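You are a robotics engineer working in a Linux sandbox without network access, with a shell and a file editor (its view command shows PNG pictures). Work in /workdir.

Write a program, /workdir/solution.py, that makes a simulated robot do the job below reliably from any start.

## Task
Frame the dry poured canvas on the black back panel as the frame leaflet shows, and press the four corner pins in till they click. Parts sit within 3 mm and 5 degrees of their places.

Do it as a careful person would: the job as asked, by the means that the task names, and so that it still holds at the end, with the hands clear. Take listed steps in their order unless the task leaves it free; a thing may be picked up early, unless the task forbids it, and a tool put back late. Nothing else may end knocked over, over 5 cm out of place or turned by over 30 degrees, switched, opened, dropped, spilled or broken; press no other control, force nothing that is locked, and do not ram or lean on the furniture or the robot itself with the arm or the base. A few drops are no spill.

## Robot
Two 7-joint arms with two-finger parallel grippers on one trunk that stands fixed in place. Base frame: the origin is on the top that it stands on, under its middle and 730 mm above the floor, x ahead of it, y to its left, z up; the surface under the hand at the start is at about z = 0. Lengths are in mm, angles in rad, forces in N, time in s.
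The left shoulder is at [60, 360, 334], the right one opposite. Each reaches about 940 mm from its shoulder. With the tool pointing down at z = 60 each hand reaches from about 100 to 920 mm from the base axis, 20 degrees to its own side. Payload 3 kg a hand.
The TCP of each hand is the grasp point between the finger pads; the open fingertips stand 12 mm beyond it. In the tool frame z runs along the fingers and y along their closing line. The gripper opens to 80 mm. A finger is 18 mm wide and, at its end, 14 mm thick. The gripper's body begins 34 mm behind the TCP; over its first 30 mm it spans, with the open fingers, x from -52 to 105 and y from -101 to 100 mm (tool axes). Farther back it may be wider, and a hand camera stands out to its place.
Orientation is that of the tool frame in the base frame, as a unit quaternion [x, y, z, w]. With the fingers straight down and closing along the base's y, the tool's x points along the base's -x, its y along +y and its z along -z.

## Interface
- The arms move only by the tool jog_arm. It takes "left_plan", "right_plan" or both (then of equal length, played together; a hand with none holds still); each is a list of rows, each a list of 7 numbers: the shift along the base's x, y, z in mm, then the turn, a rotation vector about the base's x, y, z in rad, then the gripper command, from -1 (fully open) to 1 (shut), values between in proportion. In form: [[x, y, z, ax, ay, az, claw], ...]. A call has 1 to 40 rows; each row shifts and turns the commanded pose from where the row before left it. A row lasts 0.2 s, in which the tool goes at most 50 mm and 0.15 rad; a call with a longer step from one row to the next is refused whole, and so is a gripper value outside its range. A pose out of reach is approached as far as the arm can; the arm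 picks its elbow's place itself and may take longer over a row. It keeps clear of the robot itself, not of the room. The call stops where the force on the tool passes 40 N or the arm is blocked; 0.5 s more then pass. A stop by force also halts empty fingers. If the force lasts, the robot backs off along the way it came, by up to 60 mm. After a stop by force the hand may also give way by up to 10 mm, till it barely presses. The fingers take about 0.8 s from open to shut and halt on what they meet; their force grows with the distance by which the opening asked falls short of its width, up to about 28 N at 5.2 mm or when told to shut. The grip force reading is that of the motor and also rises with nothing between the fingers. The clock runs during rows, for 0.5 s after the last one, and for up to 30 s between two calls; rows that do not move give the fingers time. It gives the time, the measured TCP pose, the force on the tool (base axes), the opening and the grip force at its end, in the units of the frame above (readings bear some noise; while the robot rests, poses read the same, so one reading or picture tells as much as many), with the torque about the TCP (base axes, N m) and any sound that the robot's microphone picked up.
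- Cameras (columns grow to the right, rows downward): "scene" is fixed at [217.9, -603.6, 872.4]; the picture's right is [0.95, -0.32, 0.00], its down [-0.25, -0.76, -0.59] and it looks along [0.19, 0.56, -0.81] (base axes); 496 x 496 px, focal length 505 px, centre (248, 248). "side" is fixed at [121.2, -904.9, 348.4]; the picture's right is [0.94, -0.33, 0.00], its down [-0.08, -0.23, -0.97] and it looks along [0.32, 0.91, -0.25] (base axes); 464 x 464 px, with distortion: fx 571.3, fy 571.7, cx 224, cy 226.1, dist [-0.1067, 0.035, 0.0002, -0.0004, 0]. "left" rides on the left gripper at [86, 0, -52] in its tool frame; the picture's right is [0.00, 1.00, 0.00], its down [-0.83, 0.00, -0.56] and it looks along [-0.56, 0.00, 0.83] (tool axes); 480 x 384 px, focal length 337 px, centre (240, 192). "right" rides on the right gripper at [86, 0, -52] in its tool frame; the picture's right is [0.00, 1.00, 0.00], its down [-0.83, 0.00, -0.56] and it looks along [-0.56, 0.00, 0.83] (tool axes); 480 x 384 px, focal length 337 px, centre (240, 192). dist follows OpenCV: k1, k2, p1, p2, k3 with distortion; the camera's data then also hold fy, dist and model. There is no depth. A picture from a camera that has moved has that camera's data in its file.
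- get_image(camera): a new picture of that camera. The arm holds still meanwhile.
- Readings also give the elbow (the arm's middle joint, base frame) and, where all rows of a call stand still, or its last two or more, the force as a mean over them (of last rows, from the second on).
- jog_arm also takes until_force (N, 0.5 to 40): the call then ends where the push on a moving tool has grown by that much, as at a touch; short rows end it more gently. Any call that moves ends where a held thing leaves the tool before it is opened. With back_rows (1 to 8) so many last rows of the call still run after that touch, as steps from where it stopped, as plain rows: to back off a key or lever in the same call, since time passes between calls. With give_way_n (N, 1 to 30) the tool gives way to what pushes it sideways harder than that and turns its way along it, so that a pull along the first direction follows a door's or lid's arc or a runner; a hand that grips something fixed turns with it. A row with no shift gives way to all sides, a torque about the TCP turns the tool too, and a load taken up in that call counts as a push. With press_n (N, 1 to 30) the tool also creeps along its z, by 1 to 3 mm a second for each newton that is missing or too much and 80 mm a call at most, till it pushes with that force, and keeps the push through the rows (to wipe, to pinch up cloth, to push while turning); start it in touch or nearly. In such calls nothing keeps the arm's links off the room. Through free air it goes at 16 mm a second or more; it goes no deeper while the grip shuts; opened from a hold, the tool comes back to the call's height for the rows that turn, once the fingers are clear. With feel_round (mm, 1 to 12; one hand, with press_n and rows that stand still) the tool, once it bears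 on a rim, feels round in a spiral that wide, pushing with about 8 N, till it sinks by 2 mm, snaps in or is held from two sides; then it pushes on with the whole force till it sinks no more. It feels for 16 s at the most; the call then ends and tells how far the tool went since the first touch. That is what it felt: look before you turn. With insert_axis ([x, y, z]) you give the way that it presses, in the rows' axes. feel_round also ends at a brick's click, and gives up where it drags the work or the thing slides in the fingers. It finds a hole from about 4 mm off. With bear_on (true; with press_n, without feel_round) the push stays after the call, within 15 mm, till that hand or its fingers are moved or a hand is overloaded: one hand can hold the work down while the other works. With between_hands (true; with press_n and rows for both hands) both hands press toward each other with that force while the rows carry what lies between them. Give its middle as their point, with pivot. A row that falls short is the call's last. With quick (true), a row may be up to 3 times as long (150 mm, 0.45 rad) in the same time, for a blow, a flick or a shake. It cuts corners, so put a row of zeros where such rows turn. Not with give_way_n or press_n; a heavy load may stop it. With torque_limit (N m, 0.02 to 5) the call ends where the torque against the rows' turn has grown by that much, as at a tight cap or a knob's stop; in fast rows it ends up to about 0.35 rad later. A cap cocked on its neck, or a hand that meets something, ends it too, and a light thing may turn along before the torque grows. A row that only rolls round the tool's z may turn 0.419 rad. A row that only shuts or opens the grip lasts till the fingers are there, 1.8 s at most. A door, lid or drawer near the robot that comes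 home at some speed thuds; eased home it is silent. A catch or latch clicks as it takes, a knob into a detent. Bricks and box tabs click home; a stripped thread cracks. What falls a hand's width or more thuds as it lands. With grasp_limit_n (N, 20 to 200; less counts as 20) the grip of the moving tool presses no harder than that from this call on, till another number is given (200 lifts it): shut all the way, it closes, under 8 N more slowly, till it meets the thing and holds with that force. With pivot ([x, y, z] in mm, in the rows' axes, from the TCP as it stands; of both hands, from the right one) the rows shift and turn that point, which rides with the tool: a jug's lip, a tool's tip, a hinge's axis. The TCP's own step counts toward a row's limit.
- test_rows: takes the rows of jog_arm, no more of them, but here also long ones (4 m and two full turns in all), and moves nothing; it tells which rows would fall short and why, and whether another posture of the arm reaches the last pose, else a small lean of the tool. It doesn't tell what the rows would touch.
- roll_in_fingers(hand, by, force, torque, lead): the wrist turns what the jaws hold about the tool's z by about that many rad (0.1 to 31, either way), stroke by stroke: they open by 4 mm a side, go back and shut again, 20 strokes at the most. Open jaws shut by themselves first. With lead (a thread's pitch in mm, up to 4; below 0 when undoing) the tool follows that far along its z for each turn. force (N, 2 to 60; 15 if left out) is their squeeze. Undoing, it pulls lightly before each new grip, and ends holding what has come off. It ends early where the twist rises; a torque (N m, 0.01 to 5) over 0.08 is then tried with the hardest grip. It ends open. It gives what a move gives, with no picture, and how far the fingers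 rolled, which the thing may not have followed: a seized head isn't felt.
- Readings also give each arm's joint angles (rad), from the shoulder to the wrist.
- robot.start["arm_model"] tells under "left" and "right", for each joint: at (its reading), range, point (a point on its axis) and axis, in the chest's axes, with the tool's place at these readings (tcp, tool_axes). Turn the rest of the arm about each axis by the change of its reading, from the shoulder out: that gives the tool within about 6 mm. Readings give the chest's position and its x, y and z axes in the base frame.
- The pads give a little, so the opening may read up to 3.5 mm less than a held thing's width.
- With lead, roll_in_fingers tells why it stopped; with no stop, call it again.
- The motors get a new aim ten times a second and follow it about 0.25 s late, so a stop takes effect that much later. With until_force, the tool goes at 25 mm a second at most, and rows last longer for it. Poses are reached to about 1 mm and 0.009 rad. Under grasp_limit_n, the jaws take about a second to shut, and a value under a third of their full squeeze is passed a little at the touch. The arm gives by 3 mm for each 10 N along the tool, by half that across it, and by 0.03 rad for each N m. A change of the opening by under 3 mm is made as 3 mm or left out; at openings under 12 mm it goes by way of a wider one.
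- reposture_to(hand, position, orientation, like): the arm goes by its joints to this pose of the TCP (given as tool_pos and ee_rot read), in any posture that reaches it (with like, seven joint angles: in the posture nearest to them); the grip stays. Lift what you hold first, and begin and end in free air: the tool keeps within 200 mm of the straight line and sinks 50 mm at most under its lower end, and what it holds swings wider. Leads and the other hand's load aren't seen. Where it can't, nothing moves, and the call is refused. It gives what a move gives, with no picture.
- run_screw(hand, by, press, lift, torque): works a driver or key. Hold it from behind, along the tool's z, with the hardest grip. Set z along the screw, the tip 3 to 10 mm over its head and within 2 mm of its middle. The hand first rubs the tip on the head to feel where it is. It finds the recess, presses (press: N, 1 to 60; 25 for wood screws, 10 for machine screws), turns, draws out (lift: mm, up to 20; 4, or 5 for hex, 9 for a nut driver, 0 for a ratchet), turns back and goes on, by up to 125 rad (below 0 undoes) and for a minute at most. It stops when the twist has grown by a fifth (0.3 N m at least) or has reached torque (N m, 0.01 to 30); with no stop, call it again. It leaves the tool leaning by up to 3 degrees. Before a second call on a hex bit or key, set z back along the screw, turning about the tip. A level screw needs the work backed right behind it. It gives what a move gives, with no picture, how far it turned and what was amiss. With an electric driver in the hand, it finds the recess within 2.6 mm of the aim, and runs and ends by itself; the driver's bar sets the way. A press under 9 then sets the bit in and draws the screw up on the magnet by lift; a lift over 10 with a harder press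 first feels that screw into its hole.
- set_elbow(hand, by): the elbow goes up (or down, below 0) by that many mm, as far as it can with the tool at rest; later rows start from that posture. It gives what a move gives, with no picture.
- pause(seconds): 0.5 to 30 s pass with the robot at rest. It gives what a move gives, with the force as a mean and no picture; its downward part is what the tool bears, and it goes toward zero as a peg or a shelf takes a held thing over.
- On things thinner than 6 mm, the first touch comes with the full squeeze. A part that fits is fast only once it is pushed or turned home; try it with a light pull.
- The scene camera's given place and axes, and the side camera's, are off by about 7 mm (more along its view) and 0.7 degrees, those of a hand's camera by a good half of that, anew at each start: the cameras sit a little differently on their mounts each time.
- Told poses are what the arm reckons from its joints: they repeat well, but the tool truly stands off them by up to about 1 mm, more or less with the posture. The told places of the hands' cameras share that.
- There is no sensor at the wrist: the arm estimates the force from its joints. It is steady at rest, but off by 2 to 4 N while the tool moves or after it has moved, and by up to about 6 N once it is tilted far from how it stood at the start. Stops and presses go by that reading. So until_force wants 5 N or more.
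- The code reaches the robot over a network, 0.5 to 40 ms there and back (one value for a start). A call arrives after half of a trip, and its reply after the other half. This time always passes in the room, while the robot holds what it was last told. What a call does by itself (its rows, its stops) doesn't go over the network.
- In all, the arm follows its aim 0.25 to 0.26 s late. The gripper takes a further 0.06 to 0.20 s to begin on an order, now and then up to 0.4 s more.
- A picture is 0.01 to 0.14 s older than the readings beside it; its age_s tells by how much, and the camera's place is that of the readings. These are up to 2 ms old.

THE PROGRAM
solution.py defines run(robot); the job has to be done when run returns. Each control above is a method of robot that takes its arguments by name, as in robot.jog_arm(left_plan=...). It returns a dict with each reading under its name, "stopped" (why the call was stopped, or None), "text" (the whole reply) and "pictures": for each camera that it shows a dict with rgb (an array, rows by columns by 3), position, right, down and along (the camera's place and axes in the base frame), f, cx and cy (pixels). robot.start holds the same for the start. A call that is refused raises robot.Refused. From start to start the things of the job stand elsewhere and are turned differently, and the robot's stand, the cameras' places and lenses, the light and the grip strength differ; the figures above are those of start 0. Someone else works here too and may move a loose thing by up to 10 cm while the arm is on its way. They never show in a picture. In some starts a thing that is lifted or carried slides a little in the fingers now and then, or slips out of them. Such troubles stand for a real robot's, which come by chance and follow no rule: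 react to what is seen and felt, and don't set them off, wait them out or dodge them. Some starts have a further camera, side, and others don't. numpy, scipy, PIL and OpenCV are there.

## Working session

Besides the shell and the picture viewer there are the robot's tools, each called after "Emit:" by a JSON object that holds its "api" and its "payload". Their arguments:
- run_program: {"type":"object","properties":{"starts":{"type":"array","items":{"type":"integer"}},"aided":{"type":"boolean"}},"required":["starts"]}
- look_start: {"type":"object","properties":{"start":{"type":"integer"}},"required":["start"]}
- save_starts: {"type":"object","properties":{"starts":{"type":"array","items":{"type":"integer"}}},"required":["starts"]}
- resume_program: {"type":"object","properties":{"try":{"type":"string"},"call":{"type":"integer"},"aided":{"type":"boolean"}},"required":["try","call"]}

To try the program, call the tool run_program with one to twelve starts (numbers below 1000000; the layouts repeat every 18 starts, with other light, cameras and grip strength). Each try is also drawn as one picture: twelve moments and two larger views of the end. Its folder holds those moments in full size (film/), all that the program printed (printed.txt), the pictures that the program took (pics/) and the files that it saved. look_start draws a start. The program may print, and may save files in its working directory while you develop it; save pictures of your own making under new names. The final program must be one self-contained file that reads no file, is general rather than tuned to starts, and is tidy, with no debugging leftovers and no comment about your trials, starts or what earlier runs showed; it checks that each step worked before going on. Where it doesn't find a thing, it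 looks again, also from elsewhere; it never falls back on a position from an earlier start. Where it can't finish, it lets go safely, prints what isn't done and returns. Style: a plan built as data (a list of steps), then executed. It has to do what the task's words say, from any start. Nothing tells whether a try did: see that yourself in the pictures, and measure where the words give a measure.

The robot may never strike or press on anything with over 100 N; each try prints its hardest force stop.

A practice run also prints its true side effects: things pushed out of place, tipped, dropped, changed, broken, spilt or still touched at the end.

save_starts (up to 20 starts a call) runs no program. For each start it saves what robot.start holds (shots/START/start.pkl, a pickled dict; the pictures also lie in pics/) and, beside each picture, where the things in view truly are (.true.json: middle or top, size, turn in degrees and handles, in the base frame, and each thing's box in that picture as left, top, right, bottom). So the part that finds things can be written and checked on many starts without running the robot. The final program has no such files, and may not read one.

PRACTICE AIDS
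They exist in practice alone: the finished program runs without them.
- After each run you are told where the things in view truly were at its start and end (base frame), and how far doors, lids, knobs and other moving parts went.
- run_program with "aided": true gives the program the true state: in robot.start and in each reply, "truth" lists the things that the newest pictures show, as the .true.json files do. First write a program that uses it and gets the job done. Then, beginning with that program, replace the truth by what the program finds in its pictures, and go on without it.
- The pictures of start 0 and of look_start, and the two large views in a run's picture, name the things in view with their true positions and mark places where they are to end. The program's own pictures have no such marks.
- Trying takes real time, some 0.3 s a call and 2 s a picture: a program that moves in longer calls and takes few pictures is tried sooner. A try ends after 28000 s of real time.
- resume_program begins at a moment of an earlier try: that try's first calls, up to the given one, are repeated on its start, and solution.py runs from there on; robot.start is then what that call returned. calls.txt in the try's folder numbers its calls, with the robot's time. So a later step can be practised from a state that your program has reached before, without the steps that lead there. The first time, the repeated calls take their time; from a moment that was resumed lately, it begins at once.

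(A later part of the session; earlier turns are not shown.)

```bash
cd /workdir && cat src/k_job.py src/d_find.py
```

```text
# ---------------------------------------------------------------------------------------------
# The job.
# ---------------------------------------------------------------------------------------------

SEATED = 3.2
SPARE_TRIES = 8


def picks_of(shop, part, to_seat):
    return picks_for(shop.arms, part, shop.free_seats(part.shape) if to_seat else [], shop.relief(part))


def move(shop, part, to_seat):
    """Takes a part to a free seat if that is wanted and can be done, or else to a better place."""
    picks = itertools.islice(picks_of(shop, part, to_seat), 40)
    pick = next((pick for pick in picks if shop.within_reach(pick.arm, part.T @ pick.grip)), None)
    if pick is None:
        return drag(shop, part)
    take(shop, pick)
    landing = None
    if to_seat and pick.detour < BY_THE_TABLE:
        landing = best_landing(shop, pick.arm, ways_in(part.shape, shop.free_seats(part.shape)), MOST_DROP[part.shape])
    if landing:
        seat(shop, pick.arm, landing[0])
    elif pick.detour >= BY_THE_OTHER_HAND and hand_over(shop, pick.arm):
        lay_down(shop, shop.other(pick.arm))
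    else:
        lay_down(shop, pick.arm)


def on_panel(shop, part):
    return inside(apply(part.T, part.shape.skin), [box((-100, 100), (-100, 100), (PANEL_TOP, 200), shop.bench)]).any()


def in_hole(shop, pin):
    return pin.T[2, 2] > 0.97 and any(math.dist(S[:2, 3], pin.place[:2]) < 4 for S in shop.free_seats(PIN))


def next_part(shop, shape):
    """The part to deal with next, and the arm for it. What lies on the panel comes first."""
    loose = [part for part in shop.parts if not part.seated]
    for part in loose:
        if part.shape is shape and (misfit(shop, part) < 12 or shape is PIN and in_hole(shop, part)):
            return part, shop.arm_at_work()
    parts = [part for part in loose if on_panel(shop, part)] or [part for part in loose if part.shape is shape]
    picks = [pick for part in parts if part.shape in GRIPS
             for pick in itertools.islice(picks_of(shop, part, part.shape is shape), 1)]
    if picks:
        pick = min(picks, key=lambda pick: pick.cost)
        return pick.part, pick.arm
    return parts[0], shop.nearer_arm(parts[0].place)


def advance(shop, shape):
    """Looks at one part, and does what brings the parts of this shape nearer to their seats."""
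    if shop.missing([shape]):
        search(shop, shape)
    part, arm = next_part(shop, shape)
    if part.shape is PIN is shape and in_hole(shop, part):
        return press_pin(shop, part)
    inspect(shop, arm, part)
    if part.shape is shape and misfit(shop, part) < SEATED:
        part.T, part.seated = shift(*part.place[:2], nearest_seat(shop, part)[2, 3]) @ turn("z", heading(part.T[:3, 0])), True
    elif part.shape is CANVAS:
        lay_canvas(shop, part)
    else:
        move(shop, part, part.shape is shape)


def recover(shop):
    """Brings the hands, empty, up out of whatever went wrong."""
    shop.arm_at_work().shunned.append(shop.arm_at_work().goal)
    for arm in shop.arms:
        arm.aim = arm.T
        if arm.load and arm.opening < 1.5:
            arm.load.T = arm.T @ arm.hold
            shop.forget(arm.load)
            arm.load = None
        if arm.load:
            arm.move(shift(z=20) @ arm.aim, speed=6)
            lay_down(shop, arm)
        elif arm.T[2, 3] < 120:
            arm.set_gap(min(max(arm.gap, arm.opening + 2 * RELEASE_GAP), FULL_OPENING))
            arm.move(hover_over(shop, arm.aim, 20), speed=8)


def persist(shop, action, done, tries):
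    """Repeats an action till something is done, and recovers from each trouble on the way."""
    troubled = False
    for _ in range(tries):
        try:
            if troubled:
                recover(shop)
            troubled = False
            if done():
                return
            action()
        except Trouble as trouble:
            print(f"Trying again: {trouble}.")
            troubled = True
    if troubled or not done():
        raise Stuck("it was tried too often")


def assemble(shop, shape):
    persist(shop, lambda: advance(shop, shape), lambda: not shop.free_seats(shape), 4 * len(SEATS[shape]) + SPARE_TRIES)


def boxed_in(shop):
    """A pin that will be much harder to take once the frame stands, with the arm for it; or None."""
    others = [part for part in shop.parts if part.shape is not PIN]
    for pin in shop.parts:
        if pin.shape is PIN and abs(apply(inverse(shop.bench), pin.place)).max() < 190:
            later = pick_cost(shop.arms, pin, shop.free_seats(PIN), Relief(shop.frame_before(PIN), shop.relief(pin, *others)), 14)
            for pick in picks_for(shop.arms, pin, [], shop.relief(pin), later - 1):
                return pin, pick.arm
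    return None


def free_pins(shop):
    """Moves those pins into the open that the frame would box in."""
    def free_one():
        pin, arm = boxed_in(shop)
        inspect(shop, arm, pin)
        move(shop, pin, False)

    with contextlib.suppress(Stuck):
        persist(shop, free_one, lambda: not boxed_in(shop), 7)


def clear_hands(shop):
    persist(shop, lambda: [shop.park(arm) for arm in shop.arms], lambda: all(arm.parked for arm in shop.arms), 4)


def give_up(shop):
    """Sets down whatever the hands hold, and takes them clear."""
    with contextlib.suppress(Trouble):
        recover(shop)
    for arm in shop.arms:
        with contextlib.suppress(Trouble):
            if arm.load:
                arm.touch(shift(z=FINGERTIP - arm.aim[2, 3]) @ arm.aim, 6, 5)
                let_go(shop, arm)
            shop.park(arm)


Step = collections.namedtuple("Step", "words action arguments")

PLAN = [
    Step("find the back panel and the parts", survey, ()),
    Step("set the two spacers on their pegs", assemble, (SPACER,)),
    Step("lay the canvas on the spacers", assemble, (CANVAS,)),
    Step("move pins out of the frame's way", free_pins, ()),
    Step("set the two lower rails on their pegs", assemble, (LOWER_RAIL,)),
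    Step("set the two upper rails across them", assemble, (UPPER_RAIL,)),
    Step("press the four corner pins in", assemble, (PIN,)),
    Step("take the hands clear", clear_hands, ()),
]


def run(robot):
    shop = Shop(robot)
    for number, step in enumerate(PLAN):
        try:
            step.action(shop, *step.arguments)
        except (Trouble, Stuck) as trouble:
            give_up(shop)
            print(f"Giving up: {trouble}. Not done: {'; '.join(step.words for step in PLAN[number:])}.")
            return
    print("The canvas is framed.")


# ---------------------------------------------------------------------------------------------
# Finding things in pictures.
# ---------------------------------------------------------------------------------------------

class Lens:
    """How a hand's camera sits off its told pose, and the tints it gives the wooden board."""

    def __init__(self):
        self.error, self.board_tints = np.eye(4), np.zeros(2)


class Part:
    def __init__(self, shape, T):
        self.shape, self.T, self.seated = shape, T, False

    @property
    def place(self):
        return self.T[:3, 3]

    @property
    def boxes(self):
        return placed(self.T, self.shape.boxes)


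LEVEL = (20, 20, 0, 0, 0, 5)
FREE = (8, 8, 8, 12, 12, 12)
SEARCHED = np.array([(-310, 270), (-480, 480)])


def within(point, ranges):
    return ((ranges[:, 0] < point) & (point < ranges[:, 1])).all()


def find_panel(view):
    """The bench's frame, roughly, or None if the picture does not show the back panel."""
    guesses = [(PANEL, shift(*T[:2, 3]) @ turn("z", (heading(T[:3, 0]) + 45) % 90 - 45))
               for T in rectangles([view], black, (200, 200), PANEL_TOP, 3, 3)]
    if guesses:
        score, T, _ = best_fit(guesses, [view], (20, 20, 5, 1, 1, 5))
        if score > 0.45:
            return shift(*T[:2, 3]) @ turn("z", heading(T[:3, 0]))
    return None


def calibrate(views, bench):
    """Finds the panel's pose and the cameras' mounting errors together, from views of the panel.
    Gives the bench's frame and how well the worst view bears it out."""
    lenses = list(dict.fromkeys(view.lens for view in views))
    spreads = [(40, 40, 40, 6, 6, 6)] * len(lenses) + [(1e3, 1e3, 0, 0, 0, 100)]
    prior = np.diag(np.concatenate([stiffness(spread) for spread in spreads]))
    for reach in (30, 24, 18, 14, 10, 7, 5, 4, 3, 2, 2, 1.5):
        normal, pull = prior * (reach / 2) ** 2, np.zeros(len(prior))
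        for view in views:
            at, slope, misfit, weight, *_ = view.edge_equations(
                SLAB if reach > 6 else PANEL, bench, reach, placed(bench, STOPS))
            rows, k = np.zeros((len(at), len(prior))), 6 * lenses.index(view.lens)
            rows[:, k:k + 6], rows[:, -6:] = -motion_rows(at, slope, view.camera), motion_rows(at, slope, bench)
            normal += rows.T * weight @ rows
            pull += rows.T @ (weight * misfit)
        steps = np.linalg.solve(normal, pull).reshape(-1, 6)
        for lens, step in zip(lenses, steps):
            lens.error = lens.error @ twist(step)
        bench = bench @ twist(steps[-1])
    wood = apply(bench, [(x, y, BOARD_TOP) for x in (-135, -120, 120, 135) for y in range(-100, 101, 10)])
    for lens in lenses:
        colours = [sampled(view.smooth, view.project(wood)[None])[0][view.shows(wood)]
                   for view in views if view.lens is lens]
        lens.board_tints = np.median(tints(np.concatenate(colours)), 0)
    return bench, min(fit(PANEL, bench, [view], (1, 1, 0, 0, 0, 0.3), placed(bench, STOPS), (2, 1.5))[0]
                      for view in views)


def find_leaflet(views, bench):
    """The leaflet's pose beyond the board, or None."""
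    guesses = sorted((bench @ shift(x, y) for x in range(145, 260, 6) for y in range(-160, 161, 7)),
                     key=lambda T: -math.prod(colour_share(LEAFLET, T, views)))
    score, T, _ = best_fit([(LEAFLET, T) for T in guesses[:8]], views, LEVEL)
    return T if score > 0.4 else None


def moved_to_height(T, eye, z):
    """The pose at height z that looks like T from the eye."""
    return pose(T[:3, :3], eye + (T[:3, 3] - eye) * (z - eye[2]) / (T[2, 3] - eye[2]))


def lying_bars(shapes, top, eye, floor):
    """The ways in which bars may lie if their upper face looks like the rectangle at top."""
    length = shapes[0].size[0]
    outline = apply(top, np.c_[lattice((length / 2, 10), 10), np.zeros(3 * (math.ceil(length / 10) + 1))])
    low, high = np.percentile(floor.under(outline), [15, 85])
    stances = [(high, np.eye(4))]
    if high - low > 4:
        stances += [(low, np.eye(4))] + [((low + high) / 2 + 2, turn("x", 13 * s)) for s in BOTH]
    for shape, (foot, lean) in itertools.product(shapes, stances):
        for roll in (0, 90, -90):
            if roll == 0 or (lean[2, 2] == 1 and shape is shapes[0]):
                height = shape.size[2] if roll == 0 else shape.size[1]
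                T = moved_to_height(top, eye, foot + height) @ lean @ shift(z=-height / 2) @ turn("x", roll)
                yield from ((shape, T @ shift(x)) for x in ((-18, 0, 18) if shape is LOWER_RAIL or roll else (0,)))


def lying_pins(top, eye, floor):
    """The ways in which a pin may lie if it looks like the rectangle at top."""
    floors = floor.under(apply(top, [(-20, 0, 0), (0, 0, 0), (20, 0, 0)]))
    low, high = floors.min(), min(floors.max(), floors.min() + 12)
    stances = [(low + 5, 83)]
    if high - low > 4:
        stances += [(high + 5, 83), (high, 65), (high + 1, 103), (high + 5, 117)]
    for (z, tilt), yaw in itertools.product(stances, (0, 180)):
        yield PIN, moved_to_height(top, eye, z) @ turn("z", yaw) @ turn("y", tilt)


def overlap(a, b):
    """How much of the one part's core lies within the other part."""
    return inside(apply(a.T, a.shape.core), b.boxes, 2).mean()


def settled(guesses, views, boxes, floor):
    """The best fit of the guesses, also tried farther along its length, as (score, part)."""
    _, T, shape = best_fit(guesses, views, FREE, boxes, floor=floor)
    along = 0.5 * np.eye(3)[shape.long_axis] * math.sqrt(shape.size[shape.long_axis])
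    guesses = [(shape, T @ shift(*k * along)) for k in range(-3, 4)]
    if shape is PIN:
        guesses += [(PIN, T @ turn("y", 180))]
    score, T, _ = best_fit(guesses, views, FREE, boxes, (5, 3), floor)
    return score, Part(shape, upright(shape, T))


def upright(shape, T):
    """The same pose of a pin, spun so that its y axis is level and its x axis points down."""
    if shape is not PIN or abs(T[2, 2]) > 0.999:
        return T
    across = unit(np.cross(UP, T[:3, 2]))
    return pose(np.c_[np.cross(across, T[:3, 2]), across, T[:3, 2]], T[:3, 3])


def sighted(shapes, count, views, bench, boxes, floor, known, level):
    """Up to count things in the views that look like these like-coloured shapes, lie about so far
    above the board and are not among the known parts, as (score, part) pairs, best first."""
    shape = shapes[0]
    if shape is PIN:
        ranked = [[(top, view) for top in rectangles([view], brass, (46, 6), 15 + level, 1, count + 3, boxes)] for view in views]
        tops = [top for rank in itertools.zip_longest(*ranked) for top in rank if top]
    else:
        z = 58 if shape is CANVAS else 7 + shape.size[2] + level
        tops = [(top, min(views, key=lambda view: np.linalg.norm(view.eye - top[:3, 3])))
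                for top in rectangles(views, shape.colour, shape.size[:2], z, 2, 2 * count + 6, boxes)]
    found = []
    if shape is PIN:
        standing = [fit(PIN, bench @ socket, views, (1, 1, 1, 1, 1, 0), boxes) for socket in SOCKETS]
        found = distinct([(score, Part(PIN, T)) for score, T in standing], known)
    for top, view in tops:
        sure = [part for score, part in found if score > 0.68]
        if len(sure) >= count:
            break
        if (not within(apply(inverse(bench), top[:3, 3])[:2], SEARCHED)
                or hidden(view.eye, top[None, :3, 3], [b for part in [*sure, *known] for b in part.boxes], 3)[0]):
            continue
        if shape is PIN:
            guesses = lying_pins(top, view.eye, floor)
        elif shape is CANVAS:
            guesses = [(CANVAS, moved_to_height(top, view.eye, z) @ shift(z=-8.5)) for z in (59, 47, 32)]
        else:
            guesses = lying_bars(shapes, top, view.eye, floor)
        spine = apply(top, np.outer(np.linspace(-0.4, 0.4, 7), (shape.size[shape.long_axis], 0, 0)))
        near = sorted(views, key=lambda v: np.linalg.norm(v.eye - top[:3, 3]))
        near = [v for v in near if v.shows(spine).sum() > 2][:3]
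        if near:
            found = distinct([*found, settled(list(guesses), near, boxes, floor)], known)
    return found[:count]


def distinct(found, known):
    """The best of those (score, part) pairs that claim the same place."""
    kept = []
    for score, part in sorted(found, key=lambda f: -f[0]):
        if score > 0.3 and not any(overlap(part, other) > 0.25 for other in [*known, *(p for _, p in kept)]):
            kept.append((score, part))
    return kept
```

```bash
cd /workdir && cat src/b_vision.py && cat dev.py
```

```text
# ---------------------------------------------------------------------------------------------
# Shapes, pictures, and the fit of a shape's outline to pictures.
# ---------------------------------------------------------------------------------------------

class Shape:
    """A rigid thing: the boxes it fills, its straight edges and its round pieces along z."""

    def __init__(self, name, boxes, colour=None, long_axis=0, rounding=0.3):
        self.name, self.boxes, self.colour = name, boxes, colour
        self.long_axis, self.rounding = long_axis, rounding
        self.edges, self.lathes, self.rings = np.zeros((0, 4, 3)), [], []
        corners = np.array([apply(B, s * half) for B, half in boxes for s in (-1, 1)])
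        self.size = np.ptp(corners, axis=0)
        self.core = np.concatenate([apply(B, lattice(np.maximum(half - 3, 0), max(half) / 5))
                                    for B, half in boxes])
        self.skin = skin(boxes, max(8, max(self.size) / 25))

    def add_edge(self, start, way, normal_a, normal_b, spacing):
        length = np.linalg.norm(way)
        if length > 5:
            shares = np.linspace(1.5, length - 1.5, max(2, int(length / spacing))) / length
            rows = [(start + s * way, way / length, normal_a, normal_b) for s in shares]
            self.edges = np.concatenate([self.edges, rows])

    def add_prism(self, outline, half_width, y=0.0, spacing=4.0):
        """Adds an anticlockwise (x, z) outline that is drawn out along y."""
        corners = np.array([(x, y, z) for x, z in outline], float)
        ways = np.roll(corners, -1, 0) - corners
        normals = unit(ways[:, [2, 1, 0]] * [1, 0, -1])
        side = np.array([0, 1.0, 0])
        for k, corner in enumerate(corners):
            for s in (-side, side):
                self.add_edge(corner + half_width * s, ways[k], normals[k], s, spacing)
            if ways[k] @ normals[k - 1] < 0:
                self.add_edge(corner - half_width * side, 2 * half_width * side, normals[k - 1],
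                              normals[k], spacing if half_width > 20 else spacing / 2)
        return self

    def add_blocks(self, boxes, spacing=4.0):
        for B, (a, b, c) in boxes:
            x, y, z = B[:3, 3]
            self.add_prism([(x - a, z - c), (x + a, z - c), (x + a, z + c), (x - a, z + c)], b, y, spacing)
        return self

    def outline(self, eye):
        """Points on the edges that face the eye, and the edges' directions, in the own frame."""
        at, way, normal_a, normal_b = self.edges.transpose(1, 0, 2)
        sight = unit(eye - at)
        seen = np.maximum((sight * normal_a).sum(1), (sight * normal_b).sum(1)) > 0.03
        pieces = [(at[seen], way[seen])]
        pieces += [piece for lathe in self.lathes for piece in lathe_outline(eye, *lathe)]
        for centre, radius, facing in self.rings:
            if unit(eye - centre)[2] * facing > 0.4:
                out, along = circle(12)
                pieces.append((centre + radius * out, along))
        at, way = (np.concatenate(column) for column in zip(*pieces))
        seen = ~hidden(eye, at, self.boxes, -self.rounding)
        return at[seen], way[seen]


def lattice(half, spacing):
    """Points that fill a box about the origin."""
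    lines = [np.linspace(-h, h, math.ceil(2 * h / spacing) + 1) for h in half]
    return np.stack(np.meshgrid(*lines), -1).reshape(-1, len(half))


def skin(boxes, spacing):
    """Points on the faces of the boxes."""
    clouds = []
    for B, half in boxes:
        points = lattice(half, spacing)
        clouds.append(apply(B, points[(abs(points) > half - 1e-6).any(1)]))
    return np.concatenate(clouds)


def circle(count):
    a = np.arange(count) * 2 * np.pi / count
    return np.c_[np.cos(a), np.sin(a), 0 * a], np.c_[-np.sin(a), np.cos(a), 0 * a]


def lathe_outline(eye, foot, profile, spacing=1.5):
    """The outline of a round piece, given from below as (radius, height) pairs."""
    eye = eye - foot
    away, bearing = math.hypot(eye[0], eye[1]), math.atan2(eye[1], eye[0])
    profile = np.array(profile, float)
    ways = np.diff(profile, axis=0)
    normals = unit(ways[:, ::-1] * [1, -1])
    for (r, z), way, normal in zip(profile, ways, normals):
        length = np.linalg.norm(way)
        if normal[0] > 0.5 and length > 1.5:
            cosine = (normal[0] * r + normal[1] * (z - eye[2])) / (normal[0] * max(away, 1e-6))
            if abs(cosine) < 0.98:
                count = max(2, int(length / spacing))
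                radius, height = (np.outer((np.arange(count) + 0.5) / count, way) + (r, z)).T
                for a in (bearing - math.acos(cosine), bearing + math.acos(cosine)):
                    out = np.array([math.cos(a), math.sin(a), 0])
                    yield (foot + np.outer(radius, out) + np.outer(height, UP),
                           np.tile((way[0] * out + way[1] * UP) / length, (count, 1)))
    for k in range(1, len(ways)):
        r, z = profile[k]
        if ways[k] @ normals[k - 1] < 0:
            out, along = circle(max(12, int(2 * np.pi * r / spacing)))
            sight = unit(eye - r * out - z * UP)
            before, after = ((sight * (n[0] * out + n[1] * UP)).sum(1) for n in normals[k - 1:k + 1])
            rim = before * after < 0
            yield foot + r * out[rim] + z * UP, along[rim]


def tints(rgb):
    """The logarithms of red and of blue over green."""
    return np.log((rgb[..., [0, 2]] + 3) / (rgb[..., 1:2] + 3))


# Each colour is told by its tints, taken against those of the wooden board, and its lightness.

def white(red, blue, light):
    return ramp(np.hypot(red + 0.09, (blue - 0.2) / 2), 0.09, 0.05) * ramp(light, 0.3, 0.5)


def brown(red, blue, light):
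    return ramp(red + 0.45 * blue, 0.03, 0.08) * ramp(blue, 0.25, 0.15) * ramp(light, 0.05, 0.12)


def brass(red, blue, light):
    return ramp(red + 0.45 * blue, -0.025, -0.08) * ramp(red, -0.06, -0.01) * ramp(light, 0.05, 0.12)


def painted(red, blue, light):
    return np.maximum(ramp(blue, 0.3, 0.45), ramp(red, -0.18, -0.28)) * ramp(light, 0.1, 0.2)


def black(red, blue, light):
    return ramp(light, 0.75, 0.55)


class View:
    """A picture with the pose of its camera (x right, y down, z along the view)."""

    def __init__(self, picture, lens, blinds):
        self.rgb = np.asarray(picture["rgb"])[..., :3].astype(np.float32)
        self.smooth = cv2.GaussianBlur(self.rgb, (0, 0), 0.7)
        axes = np.array([picture["right"], picture["down"], picture["along"]], float).T
        self.told = pose(Rotation.from_matrix(axes).as_matrix(), picture["position"])
        self.f, self.centre = picture["f"], np.array([picture["cx"], picture["cy"]]) - 0.5
        self.size = np.array(self.rgb.shape[1::-1])
        self.lens, self.blinds, self.layers = lens, list(blinds), {}

    @property
    def camera(self):
        return self.told @ self.lens.error

    @property
    def eye(self):
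        return self.camera[:3, 3]

    def mask(self, colour):
        """How surely each pixel has that colour."""
        if colour not in self.layers:
            red, blue = np.moveaxis(tints(self.smooth) - self.lens.board_tints, -1, 0)
            grey = self.smooth.mean(2)
            self.layers[colour] = colour(red, blue, grey / np.percentile(grey, 70)).astype(np.float32)
        return self.layers[colour]

    def slopes(self, colour):
        """The picture's gradients. Brass shines, so its edges are taken from its yellowness."""
        key = "yellowness" if colour is brass else "rgb"
        if key not in self.layers:
            image = self.smooth
            if colour is brass:
                yellowness = np.clip(1 - (image[..., 2] + 4) / (image[..., 0] + 4), 0, 0.8)
                image = np.dstack([200 * yellowness, 0.3 * image.mean(2), 20 * self.mask(brass)])
            self.layers[key] = [cv2.Scharr(image, -1, dx, 1 - dx, scale=1 / 32) for dx in (1, 0)]
        return self.layers[key]

    def project(self, points):
        local = apply(inverse(self.camera), points)
        return self.f * local[..., :2] / np.maximum(local[..., 2:], 1) + self.centre

    def shows(self, points, boxes=()):
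        pixels = self.project(points)
        seen = ((pixels >= 3) & (pixels <= self.size - 4)).all(1)
        seen[seen] = ~hidden(self.eye, points[seen], self.blinds + list(boxes))
        return seen

    def drawn(self, shape, T, boxes=()):
        """The visible outline of a shape at pose T: points, their pixels and normals in the
        picture, and which of them lie on lengthwise edges."""
        at, way = shape.outline(apply(inverse(T), self.eye))
        at = apply(T, at)
        seen = self.shows(at, boxes)
        at, way = at[seen], way[seen]
        pixels = self.project(at)
        normals = unit(self.project(at + 0.1 * way @ T[:3, :3].T) - pixels)[:, ::-1] * [1, -1]
        return at, pixels, normals, abs(way[:, shape.long_axis]) > 0.99

    def nearest_edges(self, pixels, normals, reach, colour):
        """How far along each normal the best edge lies, in pixels, and how strong it is."""
        steps = np.arange(-math.ceil(2 * reach) - 1, math.ceil(2 * reach) + 2) / 2
        alongs = normals[:, ::-1] * [1, -1]
        grid = (pixels[:, None, None] + steps[:, None, None] * normals[:, None, None]
                + np.array([-1.2, 0, 1.2])[:, None] * alongs[:, None, None]).reshape(len(pixels), -1, 2)
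        gx, gy = (sampled(g, grid).reshape(len(pixels), -1, 3, 3).mean(2) for g in self.slopes(colour))
        nx, ny = normals.T[:, :, None, None]
        strength = np.linalg.norm(gx * nx + gy * ny, axis=2)
        skew = np.linalg.norm(gy * nx - gx * ny, axis=2)[:, 1:-1]
        low, mid, high = strength[:, :-2], strength[:, 1:-1], strength[:, 2:]
        clean = np.where((mid >= low) & (mid > high), np.maximum(mid - skew, 0), 0)
        best = (np.sqrt(clean) * np.exp(-0.5 * (steps[1:-1] / reach) ** 2)).argmax(1)
        low, mid, high, clean = (a[np.arange(len(pixels)), best] for a in (low, mid, high, clean))
        fine = (low - high) / np.minimum(low - 2 * mid + high, -1e-6) / 4
        return steps[1:-1][best] + np.clip(fine, -0.25, 0.25), clean

    def edge_equations(self, shape, T, reach, boxes=(), drift=(0, 0)):
        """Outline points, their pixels per mm of shift, their misfits with weights, their normals
        and which of them lie on lengthwise edges, with the outline moved by drift pixels."""
        at, pixels, normals, lengthwise = self.drawn(shape, T, boxes)
        if not len(at):
            return at, at, np.zeros(0), np.zeros(0), normals, lengthwise
        misfit, strength = self.nearest_edges(pixels + drift, normals, reach, shape.colour)
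        local = apply(inverse(self.camera), at)
        depth = local[:, 2:]
        slope = np.c_[normals, -(normals * local[:, :2]).sum(1, keepdims=True) / depth] * self.f / depth
        weight = ramp(strength, 1, 7) / (1 + (misfit / (0.3 * reach)) ** 2)
        return at, slope @ self.camera[:3, :3].T, misfit, weight, normals, lengthwise


def sampled(image, pixels):
    """An image's values at a grid of pixels."""
    return cv2.remap(image, pixels.astype(np.float32), None, cv2.INTER_LINEAR,
                     borderMode=cv2.BORDER_REPLICATE)


def motion_rows(at, slope, T):
    """Pixels per unit of a twist in the frame T."""
    local = slope @ T[:3, :3]
    return np.c_[local, np.cross(apply(inverse(T), at), local)]


def stiffness(spread):
    return 1 / (np.array(spread, float) * [1, 1, 1, *[np.pi / 180] * 3] + 1e-6) ** 2


def colour_share(shape, T, views, boxes=()):
    """How much of a shape at pose T has its colour in the views, and how much of it they show."""
    core, values = apply(T, shape.core), []
    shown = np.zeros(len(core), bool)
    for view in views:
        seen = view.shows(core, boxes)
        shown |= seen
        if seen.any():
            values += list(sampled(view.mask(shape.colour), view.project(core[seen])[None])[0])
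    return (float(np.mean(values)) if values else 0.0), float(shown.mean())


def footing(shape, T, floor):
    """How far a shape hovers over the floor (below 0: sinks into it), and the point that tells."""
    points = apply(T, shape.skin)
    over_low, over_high = (points[:, 2] - floor.under(points, margin) for margin in (-2, 2))
    k = over_low.argmin() if over_low.min() < 0 else over_high.argmin()
    return min(over_low.min(), max(over_high.min(), 0)), points[k]


def fit(shape, T, views, spread, boxes=(), reaches=(6, 4, 3, 2, 1.5), floor=None, anchors=()):
    """Moves a shape onto the edges in the views, and onto the floor if one is given; anchors are
    points of it that keep their distance from the eye. Spread is the doubt about T along its own
    axes, in mm and degrees; the views may disagree by a pixel or two. Gives a score from 0 to 1
    for how well the views bear it out, and the pose."""
    first, drifts = T, np.zeros((len(views), 2))
    prior = np.r_[stiffness(spread), np.full(drifts.size, 5.0 if len(views) > 1 else 1e6)]
    for reach in reaches:
        found = [view.edge_equations(shape, T, reach, boxes, drift) for view, drift in zip(views, drifts)]
        at, slope, misfit, weight, normals, lengthwise = zip(*found)
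        at, slope, misfit, weight, lengthwise = map(np.concatenate, (at, slope, misfit, weight, lengthwise))
        if len(at) < 12:
            return 0.0, T
        rows = np.c_[motion_rows(at, slope, T), block_diag(*normals)]
        normal = rows.T * weight @ rows + np.diag(prior)
        pull = rows.T @ (weight * misfit) - prior * np.r_[untwist(inverse(first) @ T), drifts.ravel()]
        ties = [(*footing(shape, T, floor), UP, 6)] if floor else []
        for anchor in anchors:
            point, sight = apply(T, anchor), unit(apply(first, anchor) - views[0].eye)
            ties.append((sight @ (point - apply(first, anchor)), point, sight, 150))
        for gap, point, way, strength in ties:
            (row,) = motion_rows(point[None], way[None], T)
            normal[:6, :6] += strength * np.outer(row, row)
            pull[:6] -= strength * row * gap
        step = np.linalg.solve(normal, pull)
        T, drifts = T @ twist(step[:6]), drifts + step[6:].reshape(-1, 2)
    on_edge = (abs(misfit) < 1) & (weight > 0.08)
    score = math.sqrt(math.prod((on_edge[k].sum() + 1) / (k.sum() + 4) for k in (lengthwise, ~lengthwise)))
    if shape.colour:
        score *= ramp(colour_share(shape, T, views, boxes)[0], 0.1, 0.4 if shape.colour is painted else 0.75)
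    if floor:
        score *= ramp(abs(footing(shape, T, floor)[0]), 10, 1.5)
    return float(score), T


def best_fit(guesses, views, spread, boxes=(), reaches=(8, 5, 3), floor=None):
    """Tries (shape, pose) guesses and refines the likeliest. Gives (score, pose, shape)."""
    tried = sorted(((*fit(shape, T, views, spread, boxes, reaches, floor), shape) for shape, T in guesses),
                   key=lambda t: -t[0])
    return max(((*fit(shape, T, views, spread, boxes, floor=floor), shape) for _, T, shape in tried[:3]),
               key=lambda t: t[0])


def rectangles(views, colour, size, z, cell, count, boxes=()):
    """Looks for level rectangles of one colour at about height z. Gives their poses, best first."""
    eyes = np.array([view.eye for view in views])
    axes = np.array([view.camera[:3, 2] for view in views])
    aims = eyes[:, :2] + axes[:, :2] * (z - eyes[:, 2:]) / np.minimum(axes[:, 2:], -0.5)
    middle = (aims.min(0) + aims.max(0)) / 2
    half = int((np.linalg.norm(aims - middle, axis=1) + 0.85 * (eyes[:, 2] - z)).max() / cell)
    flat = lattice((half, half), 1).reshape(2 * half + 1, -1, 2) * cell + middle
    ground = np.dstack([flat, np.full(flat.shape[:2], z)])
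    sums = np.zeros((*flat.shape[:2], 4), np.float32)
    for view in views:
        pixels = view.project(ground)
        coarse = view.shows(ground[::3, ::3].reshape(-1, 3), boxes).reshape(len(ground[::3]), -1)
        seen = np.kron(coarse, np.ones((3, 3), bool))[:len(flat), :len(flat)]
        image = sampled(view.smooth, pixels)
        gx, gy = (cv2.Scharr(image, -1, dx, 1 - dx, scale=1 / 32) for dx in (1, 0))
        energy = (gx * gx + gy * gy).sum(2) + 30
        sums += seen[..., None] * np.dstack([(gy * gy - gx * gx).sum(2) / energy, -2 * (gx * gy).sum(2) / energy,
                                             sampled(view.mask(colour), pixels), np.ones_like(energy)])
    features = sums[..., :3] / np.maximum(sums[..., 3:], 1)
    length, width = (int(s / cell / 2) for s in size)
    best = np.zeros((*flat.shape[:2], 2), np.float32)
    for yaw in np.arange(0, 90 if length == width else 180, 500 / size[0]):
        spin = cv2.getRotationMatrix2D((half, half), yaw, 1)
        cosine, sine, filled = cv2.split(cv2.warpAffine(features, spin, features.shape[:2]))
        along = cosine * math.cos(math.radians(2 * yaw)) + sine * math.sin(math.radians(2 * yaw))
        sides = cv2.blur(cv2.dilate(np.maximum(along, 0), np.ones((3, 1))), (2 * length + 1, 1))
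        ends = cv2.blur(cv2.dilate(np.maximum(-along, 0), np.ones((1, 5))), (1, 2 * width + 1))
        score = (np.sqrt(np.maximum(np.roll(sides, width, 0) * np.roll(sides, -width, 0), 0))
                 * (0.6 + np.roll(ends, length, 1) + np.roll(ends, -length, 1))
                 * cv2.blur(filled, (2 * length + 1, 2 * width - 1)) ** 2)
        score = cv2.warpAffine(score, spin, score.shape, flags=cv2.WARP_INVERSE_MAP)
        better = score > best[..., 0]
        best[better, 0], best[better, 1] = score[better], yaw
    found = []
    while len(found) < count and best[..., 0].max() > 0.03:
        peak = np.unravel_index(best[..., 0].argmax(), flat.shape[:2])
        found.append(shift(*ground[peak]) @ turn("z", best[peak][1]))
        near = (abs(apply(inverse(found[-1]), ground)[..., :2]) < np.multiply(size, 0.3) + (0, 4)).all(2)
        best[near] = 0
    return found
import pickle, glob, sys, os, time
for f in sorted(glob.glob('/workdir/src/[a-y]_*.py')):
    exec(compile(open(f).read(), f, 'exec'))
from PIL import Image
np.set_printoptions(precision=1,suppress=True,linewidth=200)
def overlay(view, items, scale=2, crop=None, boxes=()):
    im=cv2.resize(view.rgb.astype(np.uint8),None,fx=scale,fy=scale,interpolation=cv2.INTER_CUBIC)
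    allp=[]
    for shape,T in items:
        at,px,n,_=view.drawn(shape,T,boxes); allp.append(px)
        for p in px: cv2.circle(im,tuple(np.round(((p+0.5)*scale-0.5)*16).astype(int)),12,(0,255,255),-1,cv2.LINE_AA,4)
    if crop is not None:
        c=np.concatenate(allp); c=(c.min(0)+c.max(0))/2*scale if len(c) else view.centre*scale
        im=cv2.getRectSubPix(im,crop,tuple(map(float,c)))
    return im[::-1,::-1]
def sheet(ims,out,cols):
    h=max(i.shape[0] for i in ims); w=max(i.shape[1] for i in ims)
    W=np.zeros((h*((len(ims)+cols-1)//cols),w*cols,3),np.uint8)
    for j,i in enumerate(ims): W[j//cols*h:j//cols*h+i.shape[0],j%cols*w:j%cols*w+i.shape[1]]=i
    Image.fromarray(W).save(out)
def load(run):
    D=pickle.load(open(run+'/out.pkl','rb')); V=[]; L={'left':Lens(),'right':Lens()}
    for v in D['views']:
        h=v['hand']; s=v['state']; T=pose(Rotation.from_quat(s[h+'_ee_rot']).as_matrix(),s[h+'_tool_pos'])
        w=View(v['pic'],L[h],finger_blinds(T,s[h+'_gripper_width'])); w.tool=T; w.tag=v['tag']; w.truth=v['truth']; w.state=s; w.hand=h; V.append(w)
    return V
def truths(V):
    return list({(t['name'],*t['centre']):t for v in V for t in v.truth}.values())
NAMES={'spacer':'canvas spacer','lower rail':'lower frame rail','upper rail':'upper frame rail','pin':'corner pin','canvas':'dry poured canvas'}
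class Fake:
    def __init__(s,start): s.start=start
def world(n):
    D=pickle.load(open(f'/workdir/worlds/{n}.pkl','rb')); shop=Shop(Fake(D['start'])); shop.bench=D['bench']; shop.furnish(placed(D['leaflet'],LEAFLET.boxes))
    S={s.name:s for s in SEATS}; shop.parts=[Part(S[k],T) for k,T in D['parts']]; return shop
def loaded(run):
    """views with calibrated lenses, and the states"""
    run=run if os.path.isdir(str(run)) else sorted(glob.glob(f'/workdir/runs/*start{run}'))[-1]
    V=load(run); S=pickle.load(open(run+'/states.pkl','rb')); s=S[min(S)]
    for v,d in zip(V,pickle.load(open(run+'/out.pkl','rb'))['views']): v.n=d['n']; v.lens.error,v.lens.board_tints=s['lens'][v.hand=='left']
    return {v.n:v for v in V},S
def deg(T): return untwist(T)*[1,1,1,57.3,57.3,57.3]
def state(run,n):
    run=run if os.path.isdir(str(run)) else sorted(glob.glob(f'/workdir/runs/*start{run}'))[-1]
    S=pickle.load(open(run+'/states.pkl','rb')); s=S[max(k for k in S if k<=n)]
    D=pickle.load(open('/workdir/worlds/0.pkl','rb')); shop=Shop(Fake(dict(D['start'],arm_model=s['model'])))
    N={x.name:x for x in SEATS}; shop.bench=s['bench']; shop.scenery=s['scenery']; shop.ground=Relief(shop.scenery+placed(shop.bench,LAUNDRY+WALLS))
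    for k,T,seated in s['parts']: shop.parts.append(Part(N[k],T)); shop.parts[-1].seated=seated
    return shop
def desc(p):
    G=p.square; skew=math.degrees(np.linalg.norm(step_between(G,p.grip)[3:]))
    if p.part.shape is PIN: d='l%d%s'%(round(math.degrees(math.asin(-G[2,2]))),'' if G[2,0]<1e-6 else 'f')+('E' if abs(G[2,1])>.5 else 's' if apply(G,(0,0,8))[2]<12 else '')
    else: d='o%d/p%d'%(apply(G,(0,0,12))[0],round(math.degrees(math.asin(G[0,2]))))
    return '%s%.1f(%s k%d d%.1f)'%(p.arm.name[0].upper(),p.cost,d,round(skew),p.detour)
```

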